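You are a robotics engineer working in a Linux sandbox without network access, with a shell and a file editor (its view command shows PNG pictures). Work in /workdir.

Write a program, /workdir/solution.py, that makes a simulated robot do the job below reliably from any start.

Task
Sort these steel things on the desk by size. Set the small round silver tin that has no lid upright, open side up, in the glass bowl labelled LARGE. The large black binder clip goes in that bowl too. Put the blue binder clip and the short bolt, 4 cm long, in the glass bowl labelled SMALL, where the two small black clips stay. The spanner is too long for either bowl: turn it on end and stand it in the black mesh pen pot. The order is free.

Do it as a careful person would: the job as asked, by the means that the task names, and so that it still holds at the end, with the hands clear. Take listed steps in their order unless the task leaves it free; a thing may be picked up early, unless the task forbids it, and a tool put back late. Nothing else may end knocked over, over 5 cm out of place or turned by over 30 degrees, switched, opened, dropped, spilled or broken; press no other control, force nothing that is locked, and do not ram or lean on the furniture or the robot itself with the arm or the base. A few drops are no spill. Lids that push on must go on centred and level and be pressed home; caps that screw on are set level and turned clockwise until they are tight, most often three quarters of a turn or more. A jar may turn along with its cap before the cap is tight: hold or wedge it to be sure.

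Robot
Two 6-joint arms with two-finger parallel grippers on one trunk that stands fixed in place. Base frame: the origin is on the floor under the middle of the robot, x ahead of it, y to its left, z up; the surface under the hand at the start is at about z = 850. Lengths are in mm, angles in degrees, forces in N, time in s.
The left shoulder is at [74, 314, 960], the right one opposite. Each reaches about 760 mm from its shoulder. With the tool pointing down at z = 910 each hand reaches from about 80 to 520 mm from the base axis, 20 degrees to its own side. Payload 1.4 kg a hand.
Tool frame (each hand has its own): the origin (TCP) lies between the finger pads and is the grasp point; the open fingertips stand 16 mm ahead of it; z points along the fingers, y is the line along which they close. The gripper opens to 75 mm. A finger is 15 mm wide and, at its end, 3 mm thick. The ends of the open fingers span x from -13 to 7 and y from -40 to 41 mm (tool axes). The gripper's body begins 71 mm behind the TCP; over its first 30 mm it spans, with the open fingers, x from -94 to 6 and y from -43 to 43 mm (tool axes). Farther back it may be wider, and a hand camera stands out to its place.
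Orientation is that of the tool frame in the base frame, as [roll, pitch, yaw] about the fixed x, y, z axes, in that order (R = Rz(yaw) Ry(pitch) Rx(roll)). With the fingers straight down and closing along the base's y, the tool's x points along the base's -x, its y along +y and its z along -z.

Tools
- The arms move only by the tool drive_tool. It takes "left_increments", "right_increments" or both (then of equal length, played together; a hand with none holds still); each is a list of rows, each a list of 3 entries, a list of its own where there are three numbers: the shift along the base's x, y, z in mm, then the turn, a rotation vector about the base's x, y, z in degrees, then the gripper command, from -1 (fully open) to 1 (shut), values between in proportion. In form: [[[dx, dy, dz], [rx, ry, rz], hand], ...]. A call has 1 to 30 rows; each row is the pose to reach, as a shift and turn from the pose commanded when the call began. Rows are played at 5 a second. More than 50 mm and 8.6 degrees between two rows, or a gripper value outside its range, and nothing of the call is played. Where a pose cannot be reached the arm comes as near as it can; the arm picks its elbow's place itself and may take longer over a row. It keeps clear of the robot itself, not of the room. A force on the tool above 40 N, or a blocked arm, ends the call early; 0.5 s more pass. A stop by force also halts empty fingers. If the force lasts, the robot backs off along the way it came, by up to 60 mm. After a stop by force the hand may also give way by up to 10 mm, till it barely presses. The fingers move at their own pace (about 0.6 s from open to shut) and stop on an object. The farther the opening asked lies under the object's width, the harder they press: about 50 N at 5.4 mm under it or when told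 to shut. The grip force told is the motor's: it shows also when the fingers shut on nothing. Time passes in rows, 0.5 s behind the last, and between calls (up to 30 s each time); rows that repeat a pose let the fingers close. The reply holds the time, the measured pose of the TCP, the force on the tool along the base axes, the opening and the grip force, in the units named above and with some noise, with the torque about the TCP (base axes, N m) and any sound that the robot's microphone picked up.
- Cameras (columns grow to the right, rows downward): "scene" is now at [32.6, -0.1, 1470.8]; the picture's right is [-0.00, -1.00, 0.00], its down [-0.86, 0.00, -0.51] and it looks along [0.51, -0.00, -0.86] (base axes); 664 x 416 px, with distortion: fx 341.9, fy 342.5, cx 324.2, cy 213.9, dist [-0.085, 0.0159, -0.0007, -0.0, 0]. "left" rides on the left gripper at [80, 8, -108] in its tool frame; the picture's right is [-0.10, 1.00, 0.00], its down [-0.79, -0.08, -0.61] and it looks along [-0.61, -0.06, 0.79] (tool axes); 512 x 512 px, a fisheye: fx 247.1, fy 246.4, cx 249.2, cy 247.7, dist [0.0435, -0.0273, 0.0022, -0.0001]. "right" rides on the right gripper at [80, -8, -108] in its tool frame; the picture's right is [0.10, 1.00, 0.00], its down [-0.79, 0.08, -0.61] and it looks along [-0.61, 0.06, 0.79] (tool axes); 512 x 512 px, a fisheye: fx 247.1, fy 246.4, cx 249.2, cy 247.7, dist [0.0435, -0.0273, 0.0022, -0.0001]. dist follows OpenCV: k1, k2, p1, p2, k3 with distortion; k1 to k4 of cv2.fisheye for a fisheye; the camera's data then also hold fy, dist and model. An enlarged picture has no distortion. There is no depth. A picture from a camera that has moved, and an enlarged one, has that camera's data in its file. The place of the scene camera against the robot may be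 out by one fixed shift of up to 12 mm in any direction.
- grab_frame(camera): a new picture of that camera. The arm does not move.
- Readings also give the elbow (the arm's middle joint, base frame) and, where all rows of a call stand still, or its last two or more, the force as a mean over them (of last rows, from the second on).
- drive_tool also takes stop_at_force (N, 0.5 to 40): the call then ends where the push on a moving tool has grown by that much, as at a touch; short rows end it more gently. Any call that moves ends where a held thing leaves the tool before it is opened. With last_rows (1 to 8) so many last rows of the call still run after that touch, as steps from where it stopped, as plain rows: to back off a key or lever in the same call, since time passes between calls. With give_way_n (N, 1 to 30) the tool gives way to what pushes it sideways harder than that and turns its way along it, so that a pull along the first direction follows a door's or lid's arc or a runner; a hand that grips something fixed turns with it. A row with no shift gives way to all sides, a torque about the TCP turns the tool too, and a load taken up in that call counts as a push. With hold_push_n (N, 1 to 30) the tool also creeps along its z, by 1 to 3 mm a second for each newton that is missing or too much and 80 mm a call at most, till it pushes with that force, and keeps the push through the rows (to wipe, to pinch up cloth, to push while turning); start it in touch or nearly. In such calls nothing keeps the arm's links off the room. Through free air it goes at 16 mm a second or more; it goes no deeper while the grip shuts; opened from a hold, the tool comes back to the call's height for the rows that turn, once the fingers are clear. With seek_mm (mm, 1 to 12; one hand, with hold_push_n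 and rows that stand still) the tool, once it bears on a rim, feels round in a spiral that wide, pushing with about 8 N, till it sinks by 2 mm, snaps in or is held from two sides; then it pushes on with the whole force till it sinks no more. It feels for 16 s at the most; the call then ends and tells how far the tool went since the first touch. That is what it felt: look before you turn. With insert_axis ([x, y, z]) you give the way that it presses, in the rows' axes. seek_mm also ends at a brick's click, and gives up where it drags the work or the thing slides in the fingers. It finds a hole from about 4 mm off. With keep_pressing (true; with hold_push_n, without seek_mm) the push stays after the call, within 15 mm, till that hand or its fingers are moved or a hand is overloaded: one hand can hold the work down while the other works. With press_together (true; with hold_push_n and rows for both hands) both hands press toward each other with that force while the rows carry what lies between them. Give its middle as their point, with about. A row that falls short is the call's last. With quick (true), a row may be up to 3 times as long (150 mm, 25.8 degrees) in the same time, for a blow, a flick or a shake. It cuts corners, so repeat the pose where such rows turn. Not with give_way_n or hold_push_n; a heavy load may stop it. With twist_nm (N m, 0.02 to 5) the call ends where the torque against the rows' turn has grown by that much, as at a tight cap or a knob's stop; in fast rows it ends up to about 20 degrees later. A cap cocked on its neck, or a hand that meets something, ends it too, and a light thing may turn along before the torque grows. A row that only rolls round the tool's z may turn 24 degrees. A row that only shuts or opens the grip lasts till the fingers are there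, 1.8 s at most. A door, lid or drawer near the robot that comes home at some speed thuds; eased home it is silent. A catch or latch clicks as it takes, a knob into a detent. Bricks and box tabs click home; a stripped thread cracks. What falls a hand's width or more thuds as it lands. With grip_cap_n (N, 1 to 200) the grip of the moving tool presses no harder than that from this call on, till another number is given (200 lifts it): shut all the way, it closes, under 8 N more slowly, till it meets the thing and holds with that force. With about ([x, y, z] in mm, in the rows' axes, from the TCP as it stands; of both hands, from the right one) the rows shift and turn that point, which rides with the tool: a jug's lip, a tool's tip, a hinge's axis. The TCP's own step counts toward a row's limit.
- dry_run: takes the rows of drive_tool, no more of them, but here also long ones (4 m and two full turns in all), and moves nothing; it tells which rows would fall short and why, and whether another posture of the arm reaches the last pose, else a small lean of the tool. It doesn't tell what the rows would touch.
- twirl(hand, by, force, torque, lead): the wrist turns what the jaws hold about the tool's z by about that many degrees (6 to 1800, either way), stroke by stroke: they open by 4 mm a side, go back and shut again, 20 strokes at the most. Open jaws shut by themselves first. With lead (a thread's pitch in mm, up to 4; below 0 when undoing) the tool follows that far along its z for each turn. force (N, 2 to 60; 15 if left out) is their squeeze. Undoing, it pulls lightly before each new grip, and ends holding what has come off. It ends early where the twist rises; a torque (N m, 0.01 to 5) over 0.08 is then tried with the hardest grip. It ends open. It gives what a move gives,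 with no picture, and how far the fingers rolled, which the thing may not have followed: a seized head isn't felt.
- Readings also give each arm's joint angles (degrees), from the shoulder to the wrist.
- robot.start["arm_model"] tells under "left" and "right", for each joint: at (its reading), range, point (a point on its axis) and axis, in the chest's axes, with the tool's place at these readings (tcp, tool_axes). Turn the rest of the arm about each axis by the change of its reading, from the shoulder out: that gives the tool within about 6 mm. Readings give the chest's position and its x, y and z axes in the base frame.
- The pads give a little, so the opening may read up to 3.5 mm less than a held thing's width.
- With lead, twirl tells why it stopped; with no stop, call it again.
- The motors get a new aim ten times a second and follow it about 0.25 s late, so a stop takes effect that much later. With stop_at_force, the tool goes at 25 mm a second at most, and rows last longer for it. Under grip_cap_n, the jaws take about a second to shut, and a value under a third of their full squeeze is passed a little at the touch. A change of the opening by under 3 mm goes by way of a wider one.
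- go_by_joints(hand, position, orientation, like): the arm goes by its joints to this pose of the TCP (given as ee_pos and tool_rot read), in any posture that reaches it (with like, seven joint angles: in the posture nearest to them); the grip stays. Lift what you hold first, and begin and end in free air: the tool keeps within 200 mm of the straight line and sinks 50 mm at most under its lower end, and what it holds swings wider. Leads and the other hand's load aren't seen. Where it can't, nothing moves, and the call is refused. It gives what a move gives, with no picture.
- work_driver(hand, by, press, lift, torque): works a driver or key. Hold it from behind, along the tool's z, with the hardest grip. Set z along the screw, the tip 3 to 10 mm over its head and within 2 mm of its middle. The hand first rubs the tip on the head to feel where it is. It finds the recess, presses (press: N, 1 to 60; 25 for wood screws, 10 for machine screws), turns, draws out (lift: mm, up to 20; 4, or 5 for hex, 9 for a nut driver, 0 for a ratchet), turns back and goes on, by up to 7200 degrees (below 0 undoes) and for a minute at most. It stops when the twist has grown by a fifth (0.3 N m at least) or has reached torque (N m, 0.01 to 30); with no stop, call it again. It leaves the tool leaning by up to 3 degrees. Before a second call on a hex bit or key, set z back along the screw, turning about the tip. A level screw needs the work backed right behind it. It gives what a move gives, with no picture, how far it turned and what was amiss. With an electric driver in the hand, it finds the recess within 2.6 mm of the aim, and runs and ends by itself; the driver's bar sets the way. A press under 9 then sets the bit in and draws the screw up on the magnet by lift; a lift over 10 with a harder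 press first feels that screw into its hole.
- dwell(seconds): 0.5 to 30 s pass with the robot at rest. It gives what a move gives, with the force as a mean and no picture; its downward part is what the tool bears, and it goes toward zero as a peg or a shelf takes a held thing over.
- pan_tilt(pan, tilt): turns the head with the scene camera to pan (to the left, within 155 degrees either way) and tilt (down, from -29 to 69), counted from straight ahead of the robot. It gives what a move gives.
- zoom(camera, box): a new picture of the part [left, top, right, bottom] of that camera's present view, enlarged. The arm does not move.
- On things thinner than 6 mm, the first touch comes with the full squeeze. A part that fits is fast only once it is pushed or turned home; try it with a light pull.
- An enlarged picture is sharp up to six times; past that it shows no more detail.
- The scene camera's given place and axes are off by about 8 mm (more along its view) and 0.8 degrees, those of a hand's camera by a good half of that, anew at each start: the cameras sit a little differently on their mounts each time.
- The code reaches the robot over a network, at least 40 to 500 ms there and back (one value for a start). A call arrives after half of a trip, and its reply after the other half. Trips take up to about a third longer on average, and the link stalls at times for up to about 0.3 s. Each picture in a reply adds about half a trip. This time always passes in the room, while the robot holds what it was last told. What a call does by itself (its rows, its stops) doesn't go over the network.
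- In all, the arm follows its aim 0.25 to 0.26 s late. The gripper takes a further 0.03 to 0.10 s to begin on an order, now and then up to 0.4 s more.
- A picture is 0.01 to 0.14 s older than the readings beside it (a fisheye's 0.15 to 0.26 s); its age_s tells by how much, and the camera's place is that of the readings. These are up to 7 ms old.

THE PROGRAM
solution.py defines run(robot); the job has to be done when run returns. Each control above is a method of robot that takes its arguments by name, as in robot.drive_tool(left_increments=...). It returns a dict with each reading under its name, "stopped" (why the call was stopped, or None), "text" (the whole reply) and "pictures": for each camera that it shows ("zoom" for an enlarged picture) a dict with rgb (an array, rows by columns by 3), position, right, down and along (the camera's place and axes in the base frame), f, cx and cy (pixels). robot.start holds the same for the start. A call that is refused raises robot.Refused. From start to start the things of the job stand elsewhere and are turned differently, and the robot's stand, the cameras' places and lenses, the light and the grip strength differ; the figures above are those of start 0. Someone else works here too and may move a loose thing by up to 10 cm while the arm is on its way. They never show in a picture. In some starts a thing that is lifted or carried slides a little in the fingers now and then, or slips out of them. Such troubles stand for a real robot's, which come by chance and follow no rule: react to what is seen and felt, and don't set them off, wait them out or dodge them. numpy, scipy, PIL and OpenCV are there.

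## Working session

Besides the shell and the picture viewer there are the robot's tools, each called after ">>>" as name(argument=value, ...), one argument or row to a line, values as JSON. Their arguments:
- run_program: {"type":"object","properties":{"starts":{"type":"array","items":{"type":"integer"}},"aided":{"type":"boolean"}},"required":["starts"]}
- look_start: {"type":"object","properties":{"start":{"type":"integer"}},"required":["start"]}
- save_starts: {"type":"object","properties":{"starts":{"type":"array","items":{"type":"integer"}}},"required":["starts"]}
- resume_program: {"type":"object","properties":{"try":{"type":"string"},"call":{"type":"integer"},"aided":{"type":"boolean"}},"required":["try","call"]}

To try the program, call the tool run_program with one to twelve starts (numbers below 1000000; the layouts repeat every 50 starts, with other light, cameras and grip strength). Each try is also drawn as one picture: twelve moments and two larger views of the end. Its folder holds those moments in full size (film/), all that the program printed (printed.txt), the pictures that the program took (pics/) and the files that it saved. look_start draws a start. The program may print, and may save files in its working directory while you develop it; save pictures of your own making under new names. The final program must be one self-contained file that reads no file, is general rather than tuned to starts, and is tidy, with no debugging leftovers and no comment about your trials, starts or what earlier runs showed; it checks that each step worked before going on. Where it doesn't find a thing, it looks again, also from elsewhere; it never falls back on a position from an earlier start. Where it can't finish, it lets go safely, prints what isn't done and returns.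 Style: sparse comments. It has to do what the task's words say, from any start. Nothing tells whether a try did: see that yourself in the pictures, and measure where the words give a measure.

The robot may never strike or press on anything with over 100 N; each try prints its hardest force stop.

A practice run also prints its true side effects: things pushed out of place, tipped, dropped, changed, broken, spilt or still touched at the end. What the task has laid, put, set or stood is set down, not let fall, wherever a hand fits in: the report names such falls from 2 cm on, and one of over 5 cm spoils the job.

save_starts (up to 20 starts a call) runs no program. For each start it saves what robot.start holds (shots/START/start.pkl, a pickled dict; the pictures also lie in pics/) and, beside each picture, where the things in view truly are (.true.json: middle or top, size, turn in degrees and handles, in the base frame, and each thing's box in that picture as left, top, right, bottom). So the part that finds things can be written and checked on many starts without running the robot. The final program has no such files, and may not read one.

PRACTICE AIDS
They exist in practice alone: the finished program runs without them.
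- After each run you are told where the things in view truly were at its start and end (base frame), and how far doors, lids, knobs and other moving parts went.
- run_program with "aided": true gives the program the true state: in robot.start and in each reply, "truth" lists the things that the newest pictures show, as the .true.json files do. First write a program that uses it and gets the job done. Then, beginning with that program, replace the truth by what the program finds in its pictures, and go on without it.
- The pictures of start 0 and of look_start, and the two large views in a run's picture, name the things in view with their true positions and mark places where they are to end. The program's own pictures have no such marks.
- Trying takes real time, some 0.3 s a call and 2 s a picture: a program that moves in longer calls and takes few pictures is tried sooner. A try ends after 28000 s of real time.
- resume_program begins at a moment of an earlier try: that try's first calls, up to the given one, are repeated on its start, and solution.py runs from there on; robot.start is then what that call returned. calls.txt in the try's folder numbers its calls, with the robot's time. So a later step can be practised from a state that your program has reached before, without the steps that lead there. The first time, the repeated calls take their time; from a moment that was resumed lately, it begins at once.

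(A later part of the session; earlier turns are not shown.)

View /workdir/v/a.png

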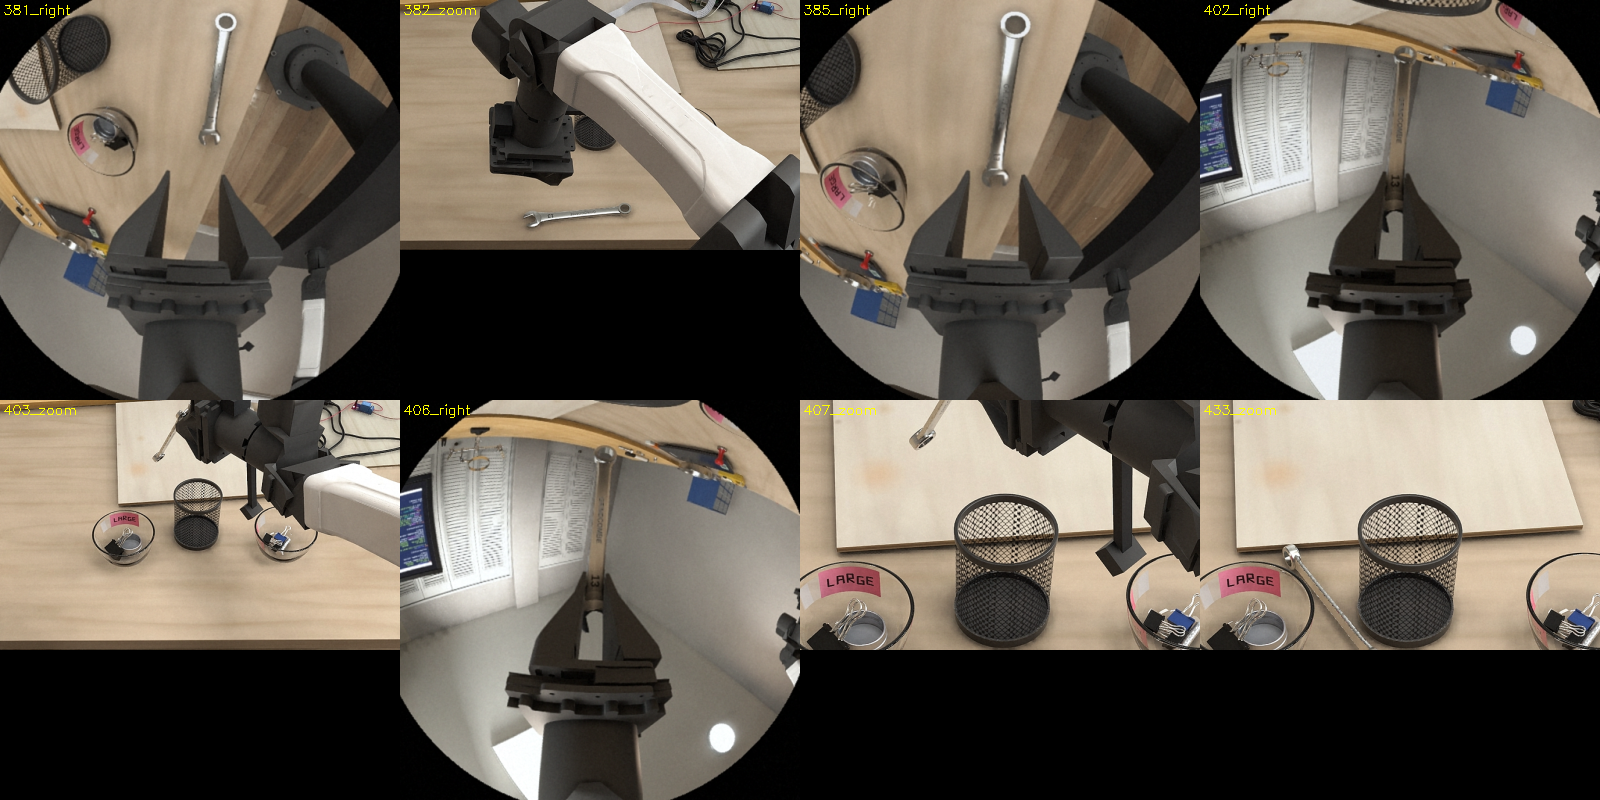

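```bash
cd /workdir; wc -l src/*.py; cat src/p3_desk.py
```

```text
  366 src/p1_geom.py
  382 src/p2_vision.py
  206 src/p3_desk.py
  378 src/p4_arm.py
  249 src/p5_plan.py
  355 src/p6_job.py
 1936 total


# ---------------------------------------------------------------- the desk

LEAST_FIT = {"tin": 0.42, "large clip": 0.42, "blue clip": 0.35, "spanner": 0.3, "bolt": 0.22}
# what shows that a thing is in its vessel: the fit of the tin, and the area that each other thing changes
SIGNS = {"tin": 0.38, "large clip": 400, "blue clip": 180, "bolt": 140, "spanner": 400}


class Contents:
    """What a picture from above shows in a bowl."""

    def __init__(self, view, bowl):
        grid, height = Grid.around(bowl.at, 80, 0.5), DESK + 11
        plan = Plan(grid, *view.flatten(grid, height), view.eye)
        rim = np.zeros(grid.shape, np.uint8)
        line = cast(circle(bowl.at + RIMS["bowl"][1] * UP, RIMS["bowl"][0], 90), view.eye, height)
        width = 6 * (view.eye[2] - height) / (view.eye[2] - DESK - RIMS["bowl"][1])
        cv2.polylines(rim, [np.rint(grid.cells(line)).astype(np.int32)], True, 1, int(width / grid.step))
        label = cv2.morphologyEx(np.uint8(plan.layers["pink"] > 0.5), cv2.MORPH_CLOSE, np.ones((13, 13)))
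        self.inside = plan.valid & (rim == 0) & ~grow(label, 4) & grid.cover([circle(bowl.at, 42)])
        self.colours, self.cell = blur(np.log(plan.rgb + 20), 1.2), grid.step ** 2
        black = opened((plan.layers["dark"] > 0.5) & self.inside, 7)
        blue = opened((plan.layers["blue"] > 0.5) & self.inside, 4)
        contrast = cv2.morphologyEx(plan.bright, cv2.MORPH_GRADIENT, np.ones((5, 5)))
        covered = black | blue | opened((contrast > 0.45) & self.inside, 4)
        _, parts, stats, _ = cv2.connectedComponentsWithStats(np.uint8(grow(covered, 2)))
        covered &= stats[parts, cv2.CC_STAT_AREA] * self.cell > 150
        raised = view.moved(np.pad(-6.5 * UP, (0, 3)))
        self.tin = match(Plan(grid, *raised.flatten(grid), raised.eye), "tin", bowl.at, 28, [0.0])
        self.tin.at = self.tin.at + 6.5 * UP
        mouth = Grid.around(self.tin.at, 16, 0.5)
        shades = blur(np.log(view.flatten(mouth, self.tin.at[2] + self.tin.height)[0].mean(2) + 8), 1.2)
        self.hollow = np.ptp(np.percentile(shades[mouth.cover([circle(self.tin.at, 16)])], (4, 96))) > 0.28
        self.black, self.at, self.obstacles = black.sum() * self.cell, bowl.at, []
        if self.tin.score > SIGNS["tin"]:
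            self.obstacles.append(self.tin)
            covered &= ~grow(grid.cover(cast(hull, view.eye, height) for hull in self.tin.hulls()), 6)
        self.obstacles.append(Heap(grid, covered, 18))
        keep("inspect", view, bowl, self.tin)  #D

    def placed(self, at):
        """The things as obstacles, with the bowl at a new place."""
        obstacles = copy.deepcopy(self.obstacles)
        for obstacle in obstacles:
            obstacle.at = obstacle.at + at - self.at
        return obstacles

    def change(self, before):
        """The area that looks different from an earlier picture."""
        both, slack = self.inside & before.inside, np.ones((5, 5))
        now = self.colours - np.median((self.colours - before.colours)[both], 0)
        change = np.maximum(now - cv2.dilate(before.colours, slack), cv2.erode(before.colours, slack) - now).max(2)
        return opened((change > 0.17) & both, 4).sum() * self.cell


class Desk:
    """What is known of the desk: its map, the vessels, the loose things and the clutter."""

    def __init__(self, robot):
        self.robot, self.error = robot, None
        self.grid = Grid((260, -620), (820, 620), 1.0)
        self.vessels, self.things, self.clutter, self.foreign, self.last = {}, {}, [], {}, {}
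        self.edge = self.whole = self.atlas = self.empty_pot = None
        self.filled = False

    def standing(self):
        """The vessels, and the room that the spanner takes once it is in the pot."""
        return [*self.vessels.values(), *([Thing("filled pot", self.vessels["pot"].at)] if self.filled else [])]

    def obstacles(self):
        return [*self.standing(), *self.things.values(), *self.clutter]

    def depth(self, points):
        return points[..., 0] - self.edge[0] - self.edge[1] * points[..., 1]

    def enlarge(self, point, half_angle):
        """An enlarged picture of the scene camera around a point."""
        half, size = half_angle * self.whole.focal[0] * np.array([1, 0.625]), self.whole.blind.shape[::-1]
        middle = np.clip(self.whole.project(np.array(point, float)), half, size - half)
        box = [int(value) for value in (*(middle - half), *(middle + half))]
        return View(self.robot.zoom(camera="scene", box=box)["pictures"]["zoom"])

    def plan(self, view, grid, hidden=()):
        """A top view of the desk alone, without what the given things cover."""
        rgb, valid = view.flatten(grid)
        covered = grid.cover(cast(hull, view.eye) for thing in hidden for hull in thing.hulls())
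        return Plan(grid, rgb, valid & (self.depth(grid.points()) > 1.5) & ~grow(covered, 1.5 / grid.step), view.eye)

    def measure(self, view, guess, shift, span):
        """A thing's place and heading, within shift and span of a guess."""
        hidden = [thing for thing in (*self.standing(), *self.things.values()) if thing.kind != guess.kind]
        reach = guess.reach + shift + 2 * guess.height + 25
        for step, fineness in ((1.0, 1.0), (0.5, 0.25)):
            plan = self.plan(view, Grid.around(guess.at, reach, step), hidden)
            guess = match(plan, guess.kind, guess.at, shift, headings(guess.kind, guess.yaw, span, fineness))
            shift, span = 2.5, 200 / guess.reach
        return guess

    def find_vessels(self, view, reaches):
        """The two bowls and the pot, or None."""
        plan, found = Plan(self.grid, *view.flatten(self.grid), view.eye), []
        for kind, count, least in (("bowl", 2, 0.55), ("pot", 3, 0.42)):
            fits = [fit_rim(view, rim, reaches) for rim in find_rims(plan, kind, 4)]
            for fit in sorted(fits, key=lambda fit: -fit.score):
                apart = all(np.linalg.norm(fit.at - other.at) > 75 for other in found)
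                if fit.score > least and fit.seen > 0.5 and apart and len(found) < count:
                    found.append(fit)
            if len(found) < count:
                return None
        return found

    def view_pot(self):
        return self.enlarge(self.vessels["pot"].at + 110 * UP, 0.2).moved(self.error)

    def compare_pot(self, view):
        """A raster around the pot, how much each cell differs from when the pot was empty, and where that is known."""
        grid = Grid.around(cast(self.vessels["pot"].at + 110 * UP, view.eye), 170, 1.0)
        (now, seen), (before, known) = view.flatten(grid), self.empty_pot.flatten(grid)
        change = np.log((now + 20) / (before + 20))
        return grid, blur(np.abs(change - np.median(change[seen & known], 0)).mean(2), 1.5), seen & known

    def pot_change(self):
        """The area in and over the pot that looks different from when it was empty."""
        room, view = Thing("filled pot", self.vessels["pot"].at), self.view_pot()
        grid, change, known = self.compare_pot(view)
        keep("pot", view, room); keep("emptypot", self.empty_pot)  #D
        within = grid.cover(cast(hull, view.eye) for hull in room.hulls())
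        return opened((change > 0.2) & known & within, 4).sum()

    def swing(self, load, pose, arm_outline):
        """How far a load that hangs over the pot has turned between the fingers; 0 if that cannot be seen."""
        view = self.view_pot()
        grid, change, known = self.compare_pot(view)
        known &= ~grow(grid.cover(cast(hull, view.eye) for hull in arm_outline), 4)
        change, fits = np.minimum(change, 0.25) * 4, {0: 0.0}
        for angle in range(-30, 31, 2):
            body = grid.cover(cast(carried(hull, *pose), view.eye) for hull in load.swung(angle).hulls)
            body, beside = body & known, grow(body, 10) & ~grow(body, 3) & known
            if min(body.sum(), beside.sum()) > 300:
                fits[angle] = change[body].mean() - change[beside].mean()
        best = max(fits, key=fits.get)
        note("  swing", best, round(fits[best], 2), round(fits[0], 2), len(fits))  #D
        return best if fits[best] > 0.4 else 0

    def plausible(self, kind, at):
        """Edges and cables behind the vessels look like the slender things, which count there only near their place."""
        rear = max(vessel.at[0] for vessel in self.vessels.values()) + 90
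        near = kind in self.last and np.linalg.norm(at - self.last[kind]) < 125
        return kind not in ("bolt", "spanner") or at[0] < rear or near

    def find_things(self, view, kinds):
        """Searches a view for the given kinds; what else lay about when a thing was first found is not that thing."""
        plan = self.plan(view, self.grid, [*self.standing(), *self.things.values()])
        for kind in sorted(kinds, key=list(LEAST_FIT).index):
            last, fits = self.last.get(kind, self.vessels["pot"].at), search(plan, kind, self.plausible)
            fits.sort(key=lambda fit: np.linalg.norm(fit.at - last) / 3000 - fit.score)
            note("search", kind, [(f.at[:2].round().tolist(), round(f.score, 2), round(f.stray, 2)) for f in fits if f.score > 0.7 * LEAST_FIT[kind]], level=2)  #D
            for fit in fits:
                if fit.score > LEAST_FIT[kind] and clearance(fit.at[None], self.foreign.get(kind, [])) > 3:
                    self.things[kind], self.last[kind] = self.measure(view, fit, 4, 10), fit.at
                    plan.exclude(self.things[kind].hulls(), 3)
                    break
        return plan

    def scan(self):
        return stitch([self.enlarge((x, y, DESK), 0.27) for x in (400, 600) for y in (-375, 0, 375)])

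    def aim_camera(self):
        """Finds a place for the head from which it sees the three vessels, and levels its camera on them."""
        for pan, tilt in ((0, 53), (0, 46), (12, 57), (-12, 57)):
            self.robot.pan_tilt(pan=pan, tilt=tilt)
            self.robot.dwell(seconds=0.5)
            self.whole = View(self.robot.grab_frame(camera="scene")["pictures"]["scene"])
            view = self.scan()
            vessels = self.find_vessels(view, (8, 5, 5))
            if vessels:
                self.error = level(view, vessels)
                return view
        raise Setback("the bowls and the pot were not found")

    def chart(self, view, vessels):
        plan = Plan(self.grid, *view.flatten(self.grid), view.eye)
        self.edge = self.edge or front_edge(plan, vessels)
        self.atlas = Atlas(plan, self.depth(self.grid.points()), vessels)

    def survey(self, kinds):
        """Maps the desk anew; the arms have to be out of the way."""
        view = (self.aim_camera() if self.error is None else self.scan()).moved(self.error)
        vessels = self.find_vessels(view, (8, 4, 2, 2)) or self.find_vessels(view, (8, 5, 5))
        if not vessels:
            raise Setback("a bowl or the pot was not found")
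        right, left = sorted(vessels[:2], key=lambda bowl: bowl.at[1])
        self.vessels, self.things = {"left": left, "right": right, "pot": vessels[2]}, {}
        self.chart(view, vessels)
        plan = self.find_things(view, kinds)
        plan.exclude([hull for thing in (*vessels, *self.things.values()) for hull in thing.hulls()], 8)
        odd = (plan.layers["any"] > 0.5) & plan.valid & (self.depth(self.grid.points()) > 6)
        self.clutter = [Heap(self.grid, opened(odd, 4), 45)]
        self.foreign = dict.fromkeys(self.things, self.clutter) | self.foreign
        self.filled &= "spanner" not in self.things
        if self.empty_pot is not None and not self.filled:  #D
            note("  empty", self.pot_change())  #D
        if not self.filled:
            self.empty_pot = self.view_pot()
        keep("survey", view, *vessels, *self.things.values())  #D
```

```bash
cd /workdir; cat src/p6_job.py
```

```text
# ---------------------------------------------------------------- the job

GOALS = {"tin": "LARGE", "large clip": "LARGE", "blue clip": "SMALL", "bolt": "SMALL", "spanner": "pot"}
SQUEEZE = {"tin": 25, "large clip": 30, "blue clip": 25, "bolt": 35, "spanner": 30}
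ATTEMPTS = 8
SEARCHES = 3
ROUNDS = 30


class Job:
    def __init__(self, robot):
        self.robot, self.desk = robot, Desk(robot)
        self.arms = {side: Arm(robot, side, self.desk) for side in ("left", "right")}
        self.places, self.contents, self.done = {}, {}, set()
        self.attempts, self.failed = dict.fromkeys(GOALS, 0), {kind: [] for kind in GOALS}
        self.misses, self.doubted, self.upturned = dict.fromkeys(GOALS, 0), set(), False
        # a fit can also break down on a picture that shows too little
        self.troubles = (Setback, robot.Refused, ValueError, IndexError, cv2.error)

    def use(self, arm):
        """Gives one arm the desk to itself."""
        for other in self.arms.values():
            if other is not arm:
                other.park()
        return arm

    def carrier(self):
        return next((arm for arm in self.arms.values() if arm.load is not None), None)

    def loose(self):
        """The kinds that are neither in their place nor in a hand."""
        held = self.carrier() and self.carrier().load.kind
        return [kind for kind in GOALS if kind not in self.done and kind != held]

    def pending(self):
        """The kinds that are still worth a try; those that could not be found or reached come last."""
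        kinds = [kind for kind in self.loose() if self.attempts[kind] < ATTEMPTS and self.misses[kind] < SEARCHES]
        return sorted(kinds, key=self.misses.get)

    # looking

    def survey(self):
        self.use(None)
        self.desk.survey(self.loose())
        truth_check(self)  #D

    def prepare(self):
        """Calibrates the arms and tells the bowls apart: SMALL is the one that holds the black clips."""
        for side, arm in self.arms.items():
            if not arm.calibrated:
                self.use(arm).calibrate()
            self.inspect(side)
        large, small = sorted(self.arms, key=lambda side: self.contents[side].black)
        self.places = {"SMALL": small, "LARGE": large, "pot": "pot"}

    def track(self, view, place):
        """Updates a vessel's place from a picture."""
        known = self.desk.vessels[place]
        found = max(fit_rim(view, known), fit_rim(view, known, (2,)), key=lambda fit: fit.score)
        note("  rim", place, (found.at - known.at)[:2].round(1), round(found.score, 2), round(found.seen, 2))  #D
        if found.seen > 0.3 and found.score < 0.35:
            self.doubt(place, f"the rim of a {known.kind} is not where it was")
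        elif found.seen > 0.3 and found.score > 0.5:
            known.at = found.at

    def doubt(self, subject, complaint):
        """Asks for a new survey, unless the last one has already found the subject where it is now taken to be."""
        at = {**self.desk.vessels, **self.desk.things}[subject].at
        if not any(name == subject and np.linalg.norm(at - place) < 6 for name, place in self.doubted):
            self.doubted.add((subject, tuple(at)))
            raise Setback(complaint)

    def inspect(self, place):
        """Looks into a bowl from above and notes what lies in it."""
        arm, bowl = self.use(self.arms[place]), self.desk.vessels[place]
        arm.open(STROKE)
        q = arm.viewpoint(bowl.at, 200)
        if q is None:
            raise Setback("no view into a bowl was found")
        arm.travel(q)
        view = arm.look()
        self.track(view, place)
        self.contents[place] = Contents(view, bowl)
        note("  inspect", place, round(self.contents[place].tin.score, 2), self.contents[place].black)  #D
        return self.contents[place]

    def heap(self, place):
        """What lies in a vessel, as obstacles; a bowl that has moved is looked into again."""
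        if place == "pot":
            return []
        if np.linalg.norm(self.contents[place].at - self.desk.vessels[place].at) > 4 and self.carrier() is None:
            self.inspect(place)
        return self.contents[place].placed(self.desk.vessels[place].at)

    def confirm(self, kind, released=False):
        """Looks whether a thing is in its vessel; a part of it will do if it has just been let go in a bowl."""
        place = self.places[GOALS[kind]]
        if place == "pot":
            self.use(None)
            sign = self.desk.pot_change() if self.desk.filled else 0
        else:
            before, now = self.contents[place], self.inspect(place)
            sign = now.tin.score if kind == "tin" else now.change(before) * (3 if released else 1)
        note("  sign", kind, sign)  #D
        if sign > SIGNS[kind]:
            self.done.add(kind)
            self.upturned |= kind == "tin" and not self.contents[place].hollow
        return kind in self.done

    def search(self, kind):
        """Looks for what the scene camera does not find: in its vessel, then over the desk with the hand cameras."""
        desk = self.desk
        if self.confirm(kind):
            return
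        for side in sorted(self.arms, key=lambda side: side != self.places[GOALS[kind]]):
            arm = self.arms[side]
            for place, ahead, out in ((side, 60, 45), ("pot", 60, 0), (side, -90, 130), (side, -130, 0)):
                q = arm.viewpoint(desk.vessels[place].at + [ahead, out * arm.sign, 0], 240)
                if q is not None:
                    self.use(arm).travel(q)
                    desk.find_things(arm.look(), [kind])
                    if kind in desk.things:
                        return
        self.misses[kind] += 1

    def check_vessels(self, arm):
        """Makes sure, by the scene camera and by the hand's, that the vessels are still where the map has them."""
        desk = self.desk
        hand = arm.look()
        middle = np.mean([vessel.at for vessel in desk.vessels.values()], 0)
        scene = desk.enlarge(middle + 60 * UP, 0.42).moved(desk.error)
        scene.hide(arm.outline() + arm.hulls(arm.q), 6)
        keep("check", scene, *desk.vessels.values())  #D
        for place, vessel in desk.vessels.items():
            steep = unit(vessel.at + vessel.height * UP - hand.eye)[2] < -0.5
            fits = [fit for fit in (fit_rim(view, vessel) for view in [scene, hand][:1 + steep]) if fit.seen > 0.3]
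            note("  vessel", place, steep, [(round(f.score, 2), round(f.seen, 2), round(np.linalg.norm(f.at - vessel.at), 1)) for f in fits])  #D
            if fits and max(fit.score for fit in fits) < 0.33:
                self.doubt(place, f"the rim of a {vessel.kind} is not where it was")

    def check_neighbours(self, view, target):
        """Makes sure that what lies near a thing is still where the map has it."""
        for thing in self.desk.things.values():
            if thing is not target and np.linalg.norm(thing.at - target.at) < 120 + thing.reach:
                fit = self.desk.measure(view, thing, 5, 5)
                note("  near", thing.kind, round(fit.score, 2), round(fit.seen, 2))  #D
                if fit.seen > 0.8 and fit.score < 0.12:
                    self.doubt(thing.kind, f"the {thing.kind} is not where it was")

    # moving things

    def hover(self, arm, p, R, height):
        """Brings the hand over a pose, first above the vessels and then as low as is safe, and looks."""
        q = arm.solve(p, R)[0][0]
        for extra in (0, 15, 30, 50, 75):
            low = arm.column(q, p[2] + height + extra)[-1]
            points = carried(arm.body(), *arm.poses(low))
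            if clearance(points, self.desk.obstacles())[0] > 13:
                break
        high = arm.column(low, p[2] + height + extra + DESK + CRUISE - points[..., 2].min())[-1]
        self.use(arm).travel(high)
        self.check_vessels(arm)
        arm.descend(low)
        return arm.look()

    def plan(self, thing):
        """The arm and the move that take a thing, or else push it to where it can be taken."""
        place = self.places[GOALS[thing.kind]]
        for arms in ([arm for side, arm in self.arms.items() if place in (side, "pot")], self.arms.values()):
            plan = plan_transfer(arms, thing, self.desk.vessels[place], self.heap(place), self.desk.obstacles(),
                                 self.failed[thing.kind])
            if plan is not None:
                note("pick", thing.kind, plan[0].side, describe(plan[1]), "->", describe(plan[2]))  #D
                return plan[:2]
        plan = plan_nudge(self.arms.values(), thing, self.desk)
        if plan is None:
            self.misses[thing.kind] += 1
            raise Setback(f"no way to move the {thing.kind} was found")
        note("nudge", thing.kind, plan[0].side, describe(plan[1]), plan[1].stroke)  #D
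        return plan

    def reach(self, kind):
        """Looks at a thing from close by and lowers the open fingers onto it; gives the arm and its move."""
        desk = self.desk
        for _ in range(3):
            thing = desk.things[kind]
            arm, move = self.plan(thing)
            self.use(arm).open(move.opening)
            view = self.hover(arm, move.p, move.R, max(42, 105 - (move.R @ arm.mount[0])[2]))
            seen = desk.measure(view, thing, 16, 14)
            note("  seen", (seen.at - thing.at)[:2].round(1), round(seen.yaw - thing.yaw, 1), round(seen.score, 2), round(seen.seen, 2))  #D
            keep("hover", view, seen)  #D
            if seen.score < 0.8 * LEAST_FIT[kind]:
                self.failed[kind] += [move.R] * (self.attempts[kind] > 1)
                raise Setback(f"the {kind} is not where it was")
            self.check_neighbours(view, thing)
            desk.things[kind] = seen
            if np.linalg.norm(seen.at - thing.at) < 7 and abs(seen.yaw - thing.yaw) < 8:
                break
        else:
            raise Setback(f"the {kind} could not be pinned down")
        twist = turn((seen.yaw - thing.yaw) * UP)
        move.p, move.R = seen.at + twist @ (move.p - thing.at), twist @ move.R
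        arm.settle(move.p, move.R)
        short = arm.lower(move.p, move.R, 0 if kind == "tin" else 5)
        note("  down", round(short, 1), (arm.pose()[0] - move.p).round(1), turn_between(arm.pose()[1], move.R).round(1))  #D
        if short > 4.5:
            self.failed[kind].append(move.R)
            raise Setback(f"the fingers met something over the {kind}")
        return arm, move

    def pick(self, kind):
        arm, move = self.reach(kind)
        if move.load is None:
            arm.sweep(move.stroke)
            raise Setback(f"the {kind} had to be pushed into the open")
        arm.shut(SQUEEZE[kind])
        note("  width", arm.width)  #D
        if not -4.5 < arm.width - move.load.width < 5.5:
            arm.open(move.opening)
            self.failed[kind].append(move.R)
            raise Setback(f"the grip on the {kind} failed")
        arm.load, arm.load.source = move.load, (arm.pose()[0], move.R)
        del self.desk.things[kind]
        arm.rise(30, 0.3)
        self.check_grip(arm)

    def check_grip(self, arm):
        if not arm.holding():
            raise Setback(f"the {arm.load.kind} is no longer in the fingers")

    def carry(self, arm, place):
        """Brings a load over its vessel; gives the move that lets go of it, and a look from there."""
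        desk, kind, vessel = self.desk, arm.load.kind, self.desk.vessels[place]
        for _ in range(3):
            release = plan_release(arm, arm.load, vessel, self.heap(place), desk.obstacles())
            if release is None:
                break
            bottom = carried(arm.body(), release.p, release.R)[:, 2].min()
            view = self.hover(arm, release.p, release.R, DESK + vessel.height + 24 - bottom)
            self.check_grip(arm)
            swing = desk.swing(arm.load, arm.pose(), arm.outline()) if place == "pot" else 0
            if abs(swing) < 5:
                return release, view
            arm.load = arm.load.swung(swing)
        self.failed[kind].append(arm.load.source[1])
        self.put_back(arm)
        raise Setback(f"no way to set the {kind} down was found")

    def deliver(self, arm):
        desk, kind = self.desk, arm.load.kind
        place = self.places[GOALS[kind]]
        release, view = self.carry(arm, place)
        vessel = desk.vessels[place]
        before = vessel.at
        keep("over", view)  #D
        self.track(view, place)
        p = release.p + vessel.at - before
        arm.settle(p, release.R)
        short = arm.lower(p, release.R, 6 if place == "pot" else 0)
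        note("  set", describe(release), round(short, 1), (arm.pose()[0] - p).round(1), turn_between(arm.pose()[1], release.R).round(1), arm.width)  #D
        self.check_grip(arm)
        if short > (25 if place == "pot" else 12):
            raise Setback(f"the {kind} met something on its way down")
        arm.open(release.opening)
        arm.load = None
        if place == "pot":
            arm.back_off()
            arm.rise(25)
            desk.filled = True
        else:
            arm.climb(DESK + vessel.height + 40)
        if not self.confirm(kind, released=True):
            raise Setback(f"the {kind} was not seen in its place")

    def put_back(self, arm):
        """Sets what the hand holds down where it was taken."""
        p, R = arm.load.source
        self.hover(arm, p, R, 42)
        arm.settle(p, R)
        if arm.lower(p, R) > 15:
            raise Setback(f"the {arm.load.kind} could not be put back")
        arm.open(arm.width + 14)
        arm.load = None
        arm.climb(p[2] + 60)

    def recover(self):
        """Gets the hands out of wherever they are; what is still held stays held."""
        for arm in self.arms.values():
            if not arm.parked:
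                arm.read(self.robot.dwell(seconds=0.5))
                if arm.load is not None and not arm.holding():
                    arm.load = None
                arm.climb(arm.pose()[0][2] + 60)
                if arm.load is None:
                    arm.open(STROKE)

    def work(self):
        """One round: map the desk and move one thing."""
        self.survey()
        if not self.places:
            self.prepare()
            self.survey()
        arm = self.carrier()
        kind = arm.load.kind if arm else self.pending()[0]
        if arm is None and kind not in self.desk.things:
            self.search(kind)
            if kind not in self.desk.things:
                return
        self.attempts[kind] += 1
        if arm is None:
            self.pick(kind)
        elif self.attempts[kind] % 3 == 0:
            self.failed[kind].append(arm.load.source[1])
            self.put_back(arm)
            raise Setback(f"the {kind} needs another grip")
        self.deliver(self.carrier())

    def finish(self):
        for _ in range(3):
            try:
                if self.carrier() is not None:
                    self.put_back(self.carrier())
                self.use(None)
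                break
            except self.troubles as trouble:
                print(f"Clearing the hands: {trouble}.")
        for kind in GOALS:
            if kind not in self.done:
                print(f"Not done: the {kind} has not been seen in its place.")
        if self.upturned:
            print("Not done: the tin does not stand open side up.")

    def run(self):
        troubled = False
        for _ in range(ROUNDS):
            try:
                if troubled:
                    self.recover()
                troubled = False
                if self.carrier() is None and not self.pending():
                    break
                self.work()
            except self.troubles as trouble:
                print(f"Looking again: {trouble}.")
                troubled = True
        self.finish()


def run(robot):
    robot = Recorder(robot)  #D
    Job(robot).run()
    robot.finish()  #D
```

```bash
cd /workdir; cat src/p5_plan.py; cat dev/picreplay.py; cat dev/hook_held.py
```

```text
# ---------------------------------------------------------------- planning

HOPELESS = 500


class Load:
    """A thing as it sits in the hand, in the tool frame."""

    def __init__(self, thing, p, R):
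        self.kind, self.width, self.source = thing.kind, SHAPES[thing.kind].width, None
        self.seat(R.T @ turn(thing.yaw * UP), R.T @ (thing.at - p))

    def seat(self, axes, origin):
        shape, self.axes, self.origin = SHAPES[self.kind], axes, origin
        self.points = np.float32(self.local(shape.points))
        self.solid = self.points[shape.solid][::2]
        self.hulls = [self.local(part) for part in (*shape.parts, *shape.wires)]
        self.centre = self.local(shape.height / 2 * UP)
        self.foot = self.local(np.array([np.sign(self.centre @ axes[:, 0]) * shape.reach, 0, 4]))

    def local(self, points):
        return points @ self.axes.T + self.origin

    def swung(self, angle):
        """The same load, turned about the line between the finger pads."""
        other, rotation, pads = copy.copy(self), turn([0, angle, 0]), np.array([2, 0, 11])
        other.seat(rotation @ self.axes, pads + rotation @ (self.origin - pads))
        return other


class Move:
    """A pose at which the fingers shut on a load, open, or begin a stroke."""

    def __init__(self, p, R, opening, cost, load=None):
        self.p, self.R, self.opening, self.cost, self.load, self.stroke = p, R, opening, cost, load, None


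def crowding(gap, wanted):
    """The cost of keeping less than the wanted gap."""
    return 2 * np.maximum(wanted - gap, 0) + 15 * np.maximum(0.4 * wanted - gap, 0) + 1000 * (gap < 0.5)


def strain(spare):
    return 1.5 * np.maximum(10 - spare, 0) + 1000 * (spare < 2.5)


def hand_gaps(p, R, openings, obstacles):
    """The clearance of the hand from the obstacles, and of its body from the desk."""
    gaps = np.zeros(len(p))
    for opening in np.unique(openings):
        hand, chosen = hand_points(opening), np.broadcast_to(openings == opening, len(p))
        points = carried(hand, p[chosen], R[chosen])
        gaps[chosen] = np.minimum(clearance(points, obstacles), points[:, hand[:, 2] < -30, 2].min(1) - DESK - 4)
    return gaps


def stand_off(R, opening):
    """How far the TCP is above the desk when a fingertip touches it."""
    return -16 * R[:, 2, 2] + np.maximum(-7 * R[:, 2, 0], 4 * R[:, 2, 0]) + np.abs(R[:, 2, 1]) * opening / 2


def snagging(desk, p, R, opening):
    """The cost of a fingertip beyond the desk's edge: unless it is the higher one, it catches there as it shuts."""
    across = np.multiply.outer((-1, 1), R[:, :, 1] * opening[:, None])
    beyond = desk.depth(p + 16 * R[:, :, 2] + across / 2) < 5
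    return 30 * (np.maximum(1.5 - across[..., 2], 0) * beyond).sum(0)


def plan_grasps(arm, thing, obstacles):
    """Ways to take a thing from the desk, the best first."""
    shape, round_thing = SHAPES[thing.kind], thing.kind == "tin"
    most = {"tin": 0, "bolt": 28}.get(thing.kind, 14)
    headings, skews = np.arange(0, 360, 15 if round_thing else 180), np.arange(-most, most + 1, 7)
    heading, skew, pitch, roll, grip, play = combinations(
        headings, skews, (-10, 0, 8, 16, 24, 32, 40, 47), (-15, -10, -5, 0, 5, 10, 15), shape.grips, (13, 20, 28))
    R, opening = attitude(thing.yaw + heading + skew, pitch, roll), np.minimum(shape.width + play, STROKE)
    lowest = stand_off(R, opening) + 7 * round_thing
    ahead = np.minimum((lowest - 0.55 * shape.flank) / -R[:, 2, 2], 14)
    p = thing.placed(np.outer(grip, [1, 0, 0])) - R[:, :, 2] * ahead[:, None]
    p[:, 2] = DESK + lowest
    miss = np.abs(R[:, 2, 1]) * (opening + shape.width) / 2
    cost = 0.7 * np.abs(skew) + 0.8 * np.abs(roll) + 25 * np.maximum(miss - 0.45 * shape.flank, 0)
    cost += 0.1 * np.abs(pitch - (6 if thing.kind == "spanner" else 16)) + 0.7 * np.maximum(pitch - 26, 0)
    cost += 25 * (pitch > 40)
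    cost += strain(arm.solve(p, R)[1]) + snagging(arm.desk, p, R, opening) + 2 * (0 < grip) * (grip < 10)
    order = np.argsort(cost)[:(cost < 1000).sum()]
    kept = np.concatenate([order[pitch[order] == value][:260] for value in np.unique(pitch)])
    p, R, opening, cost = p[kept], R[kept], opening[kept], cost[kept]
    others = [obstacle for obstacle in obstacles if obstacle is not thing]
    cost += crowding(hand_gaps(p, R, opening, others), 12) + crowding(hand_gaps(p, R, opening, [thing]), 10) / 2
    moves, styles = [], set()
    for k, source in zip(np.argsort(cost), kept[np.argsort(cost)]):
        style = (0 if round_thing else heading[source], pitch[source], grip[source] > 0)
        if cost[k] < HOPELESS and style not in styles:
            styles.add(style)
            aligned = Thing(thing.kind, p[k], thing.yaw + skew[source])
            aligned.at = thing.placed(np.array([grip[source], 0, 0])) - turn(aligned.yaw * UP)[:, 0] * grip[source]
            moves.append(Move(p[k], R[k], opening[k], cost[k], Load(aligned, p[k], R[k])))
    return moves


def reachable(arm, R, anchor, point):
    """Those attitudes in which the arm can bring a point of the tool near a place."""
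    return R[arm.solve(point - R @ anchor, R)[1] > 0]


def cheapest(arm, p, R, opening, cost, obstacles, wanted, limit):
    """Adds the costs of the hand's clearance and of the arm's posture, and picks the best pose under a limit."""
    best = None
    for batch in np.array_split(np.argsort(cost), len(cost) // 250 + 1)[:8]:
        batch = batch[cost[batch] < limit]
        if not len(batch):
            break
        gaps = hand_gaps(p[batch], R[batch], opening, obstacles)
        total = cost[batch] + crowding(gaps, wanted)
        viable = total < limit
        if viable.any():
            total[viable] += strain(arm.solve(p[batch[viable]], R[batch[viable]])[1])
        k = total.argmin()
        if total[k] < limit:
            best, limit = Move(p[batch[k]], R[batch[k]], opening, total[k]), total[k]
            best.gap = gaps[k]  #D
    return best


def room_opposite(arm, bowl, spots, obstacles):
    """For each spot in a bowl, what it would cost to lay a clip on the far side of the floor from it."""
    costs = []
    for away in unit(bowl.at - spots):
        heading = np.degrees(np.arctan2(away[1], away[0]))
        R = attitude(*combinations(heading + np.array([-25, 0, 25, 155, 180, 205]), (0, 12, 22, 32, 42), (-10, 0, 10)))
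        p = bowl.at + 18 * away + 28 * UP - 14 * R[:, :, 2]
        move = cheapest(arm, p, R, 38, np.zeros(len(p)), obstacles, 8, 50)
        costs.append(25 if move is None else move.cost / 2)
    return np.array(costs)


def plan_set_down(arm, load, bowl, contents, obstacles, limit):
    """Where to let go of a small thing: low over the bowl's floor and clear of what lies there."""
    opening = round(load.width + 6)
    obstacles = [Thing("wall", bowl.at), *(obstacle for obstacle in obstacles if obstacle is not bowl)]
    if load.kind == "tin":
        heading, tilt = combinations(np.arange(0, 360, 10), (-8, 0, 8, 16))
        R = turn(np.outer(heading, UP)) @ load.axes.T @ turn(np.outer(tilt, [0, -1, 0]))
        spots = circle(bowl.at, 10.5, 12)
        cost = room_opposite(arm, bowl, spots, obstacles)
    else:
        R = attitude(*combinations(np.arange(0, 360, 20), (0, 12, 22, 32, 42, 52), (-20, -10, 0, 10, 20)))
        spots = np.vstack([circle(bowl.at, *ring) for ring in ((0, 1), (9, 6), (16, 12), (22, 16), (26, 16))])
        cost = 0.15 * np.linalg.norm(spots - bowl.at, axis=1)
    R = reachable(arm, R, load.centre, bowl.at + 15 * UP)
    if not len(R):
        return None
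    R, spots, cost = np.repeat(R, len(spots), 0), np.tile(spots, (len(R), 1)), np.tile(cost, len(R))
    tips = block((-4, 7), np.outer((-1, 1), (load.width / 2, opening / 2 + 3)).ravel(), [16])
    p, solid = spots - R @ load.centre, load.solid
    points = carried(np.vstack([solid, tips, load.points[::3]]), p, R)
    radius = np.linalg.norm(points[..., :2] - np.float32(bowl.at[:2]), axis=2)
    lift = (DESK + np.interp(radius + 2, *PROFILES["bowl"]) - points[..., 2]).max(1) + 1.5
    points[..., 2] += lift[:, None]
    footprint = points[:, :len(solid) + len(tips)].copy()
    footprint[..., 2] = DESK + 8
    beside = clearance(footprint, contents)
    for _ in range(5):
        step = np.clip(1.5 * (1 - clearance(points, contents)), 0, 6)
        lift, points[..., 2] = lift + step, points[..., 2] + step[:, None]
    p, near = p + lift[:, None] * UP, clearance(points, contents)
    floor = DESK + np.interp(np.linalg.norm(spots - bowl.at, axis=1) + 6, *PROFILES["bowl"])
    fall = (p + R @ load.centre)[:, 2] - floor - 1.5 - SHAPES[load.kind].height / 2
    cost = cost + 20 * np.abs(R[:, 2, 1]) + crowding(49 - radius.max(1), 6)
    if load.kind == "tin":
        cost += 1.5 * np.degrees(np.arccos(np.minimum(R[:, 2] @ load.axes[:, 2], 1)))
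    wanted = 3 if load.kind == "large clip" else 8
    cost += 4 * np.maximum(wanted - beside, 0) + 0.8 * np.maximum(wanted - near, 0) + 1000 * (near < 0)
    move = None
    for extra in (0, 5, 10, 17, 25, 34):
        drop = fall + extra
        total = cost + (2 if load.kind == "tin" else 1) * drop + 3 * np.maximum(drop - 16, 0) + 1000 * (drop > 42)
        move = cheapest(arm, p + extra * UP, R, opening, total, obstacles, 10, move.cost if move else limit) or move
    if move is not None:  #D
        k = (np.abs(p - move.p)[:, :2].sum(1) + np.abs(R - move.R).sum((1, 2))).argmin(); move.info = (fall[k] + move.p[2] - p[k, 2], beside[k], near[k], *(spots[k] - bowl.at)[:2])  #D
    return move


def plan_stand(arm, load, pot, obstacles, limit):
    """Where to let go of the spanner: its foot on the pot's floor, its shaft leaning close to the rim."""
    down = unit(load.foot - load.centre)
    upright = Rotation.align_vectors([-UP], [down])[0].as_matrix()
    heading, toward, lean = combinations(np.arange(0, 360, 10), np.arange(0, 360, 30), (5, 11))
    side = turn(np.outer(toward, UP))
    R = turn(side[:, :, 1] * lean[:, None]) @ turn(np.outer(heading, UP)) @ upright
    p = pot.at + 4 * UP + side[:, :, 0] * np.where(lean > 8, 4, 12)[:, None] - R @ load.foot
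    shaft = carried(load.points, p, R)
    radius = np.linalg.norm(shaft[..., :2] - pot.at[:2], axis=2) * (shaft[..., 2] < DESK + pot.height + 2)
    cost = crowding(35 - radius.max(1), 8)
    cost += 4 * (1 - (side[:, :, 0] * R[:, :, 2]).sum(1)) + strain(arm.solve(p, R)[1])
    hiding = R[:, :, 2] @ unit((pot.at - arm.desk.whole.eye) * [1, 1, 0])
    cost += 40 * np.maximum(hiding - 0.65, 0)
    viable = cost < limit
    p, R, cost = p[viable], R[viable], cost[viable]
    cost += crowding(np.min([hand_gaps(p + shift, R, 45, obstacles) for shift in retreat(R)[1:4]], 0), 12)
    return cheapest(arm, p, R, 45, cost, obstacles, 18, limit)


def plan_release(arm, load, vessel, contents, obstacles, limit=HOPELESS):
    if vessel.kind == "pot":
        return plan_stand(arm, load, vessel, obstacles, limit)
    return plan_set_down(arm, load, vessel, contents, obstacles, limit)


def plan_transfer(arms, thing, vessel, contents, obstacles, failed):
    """The arm, grasp and release that together cost the least; attitudes that have failed are shunned."""
    options = [(grasp, arm) for arm in arms for grasp in plan_grasps(arm, thing, obstacles)]
    for grasp, _ in options:
        grasp.cost += sum(max(30 - np.linalg.norm(turn_between(grasp.R, R)), 0) for R in failed)
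    others, best, least = [obstacle for obstacle in obstacles if obstacle is not thing], None, HOPELESS
    for count, (grasp, arm) in enumerate(sorted(options, key=lambda option: option[0].cost)[:40]):
        if grasp.cost + 2 * count + 4 > least:
            break
        release = plan_release(arm, grasp.load, vessel, contents, others, least - grasp.cost)
        if release is not None:
            best, least = (arm, grasp, release), grasp.cost + release.cost
    return best


def plan_nudge(arms, thing, desk, length=42, opening=6):
    """The arm and the move by which the fingertips push a thing over the desk into the open."""
    obstacles, shape, best, least = desk.obstacles(), SHAPES[thing.kind], None, HOPELESS
    others, points = [obstacle for obstacle in obstacles if obstacle is not thing], thing.placed(shape.points)
    R = attitude(*combinations(np.arange(0, 360, 15), (0, 12, 24, 36), (-24, -12, 0, 12, 24)))
    for way, offset in itertools.product(circle([0, 0, 0], 1, 24), (0, -0.7, 0.7)):
        gaps = clearance(points + np.outer(np.linspace(0, length, 5), way)[:, None], others)
        frees = gaps.min() >= min(gaps[0], 5) - 1 and gaps[-1] >= min(gaps[0] + 5, FAR)
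        if not frees or desk.depth(points + length * way).min() < 20:
            continue
        spot = thing.placed(np.array([offset * shape.points[shape.solid, 0].max(), 0, 0]))
        behind = np.where(np.abs((spot - points) @ np.cross(UP, way)) < 9, (spot - points) @ way, 0)
        p = spot - (behind.max() + 10) * way - 16 * R[:, :, 2]
        p[:, 2] = DESK + stand_off(R, opening)
        stroke = (behind.max() - behind[shape.solid].max() + 6 + length) * way
        cost = crowding(gaps[-1], FAR) + 10 * (1 + way[0]) + 20 * np.abs(R[:, 2, 1]) + 20 * abs(offset)
        cost += crowding(np.min([hand_gaps(p + part * stroke, R, opening, others) for part in (0.5, 1)], 0), 8)
        for arm in arms:
            move = cheapest(arm, p, R, opening, cost + strain(arm.solve(p + stroke, R)[1]), obstacles, 8, least)
            if move is not None:
                move.stroke, best, least = stroke, (arm, move), move.cost
    return best
"""picreplay FINALRUN DEVRUN_OF_SAME_START [last picture]: feeds a final run's pictures to the dev build"""
import sys,types,os,cv2,json,glob,numpy as np
from rec import load
from scipy.spatial.transform import Rotation
import pickle; st=pickle.load(open('/workdir/shots/%d/start.pkl'%(int(sys.argv[1].split('start')[1])%50),'rb')) if sys.argv[2]=='-' else load(sys.argv[2])[0]
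last=int(sys.argv[3]) if len(sys.argv)>3 else 9999
pics=[f for f in sorted(glob.glob('/workdir/runs/%s/pics/*.png'%sys.argv[1])) if 0<int(os.path.basename(f)[:3])<=last]
D='/tmp/rp_'+sys.argv[1]; os.makedirs(D,exist_ok=True); src=open(os.environ.get('SOL','/workdir/solution.py')).read(); os.chdir(D)
m=types.ModuleType('sol'); sys.modules['sol']=m; exec(compile(src,'sol','exec'),m.__dict__)
class End(BaseException): pass
def pic(f):
    d=json.load(open(f[:-3]+'json')); d['rgb']=cv2.imread(f)[...,::-1].copy(); return d
class Fake:
    class Refused(Exception): pass
    start=st
    def __init__(s): s.r={k:v for k,v in st.items() if k!='pictures'}; s.r['stopped']=None
    def setq(s,side,q):
        arm=job.arms[side]; p,R=arm.chain.forward(q)[:2]
        s.r[side+'_ee_pos']=p[0].tolist(); s.r[side+'_tool_rot']=Rotation.from_matrix(R[0]).as_euler('xyz',degrees=True).tolist()
        j=np.array(s.r[side+'_joint angles']); j[m.JOINTS]=q; s.r[side+'_joint angles']=j.tolist()
    def drive_tool(s,**k):
        side='left' if 'left_increments' in k else 'right'; arm=job.arms[side]
        row=k[side+'_increments'][-1]; p,R=arm.chain.forward(arm.aim)[:2]
        q=sys._getframe(1).f_locals['part'][-1]
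        s.setq(side,q); s.r[side+'_width']=arm.opening
        return s.r
    def dwell(s,**k): return s.r
    def pan_tilt(s,**k): return s.r
    def nxt(s,name):
        if not pics: raise End
        f=pics.pop(0)
        if name not in os.path.basename(f): print('diverged',f,name); raise End
        m.note('pic',os.path.basename(f)) if name!='zoom' else 0
        return {**s.r,'pictures':{name:pic(f)}}
    def grab_frame(s,camera): return s.nxt(camera)
    def zoom(s,**k):
        f=sys._getframe(3)
        if f.f_code.co_name=='pot_change' and f.f_back.f_code.co_name=='survey': return s.z
        if sys._getframe(2).f_code.co_name=='deliver': return s.z
        s.z=s.nxt('zoom'); return s.z
fake=Fake(); job=m.Job(fake)
if len(sys.argv)>4: exec(open('/workdir/dev/'+sys.argv[4]).read())
try: job.run()
except End: pass

_reach=m.Job.reach
def reach(s,kind):
    arm,move=_reach(s,kind); fake.w=move.load.width-1; return arm,move
m.Job.reach=reach
def dt(s,**k):
    side='left' if 'left_increments' in k else 'right'; arm=job.arms[side]
    q=sys._getframe(1).f_locals['part'][-1]; s.setq(side,q); s.r[side+'_width']=arm.opening or fake.w; return s.r
Fake.drive_tool=dt
_pic=m.Arm.picture
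def picture(s):
    v=_pic(s); s.lastview=v; return v
m.Arm.picture=picture
_cv=m.Job.check_vessels; cnt=[0]
def cv_(s,arm):
    _cv(s,arm)
    if arm.load is not None:
        import pickle
        q=arm.lastview.q; scene=m.View(fake.z['pictures']['zoom']).moved(s.desk.error); (p,),(R,)=arm.poses(q); cnt[0]+=1
        pickle.dump(dict(scene=vars(scene),hand=vars(arm.place_camera(arm.lastview,q,arm.fit)),p=p,R=R,load=vars(arm.load),vessels={k:v.at for k,v in s.desk.vessels.items()},width=arm.width),
            open('/workdir/dev/held/%s_%d_%s.pkl'%(sys.argv[1],cnt[0],arm.load.kind.replace(' ','')),'wb'))
m.Job.check_vessels=cv_
```

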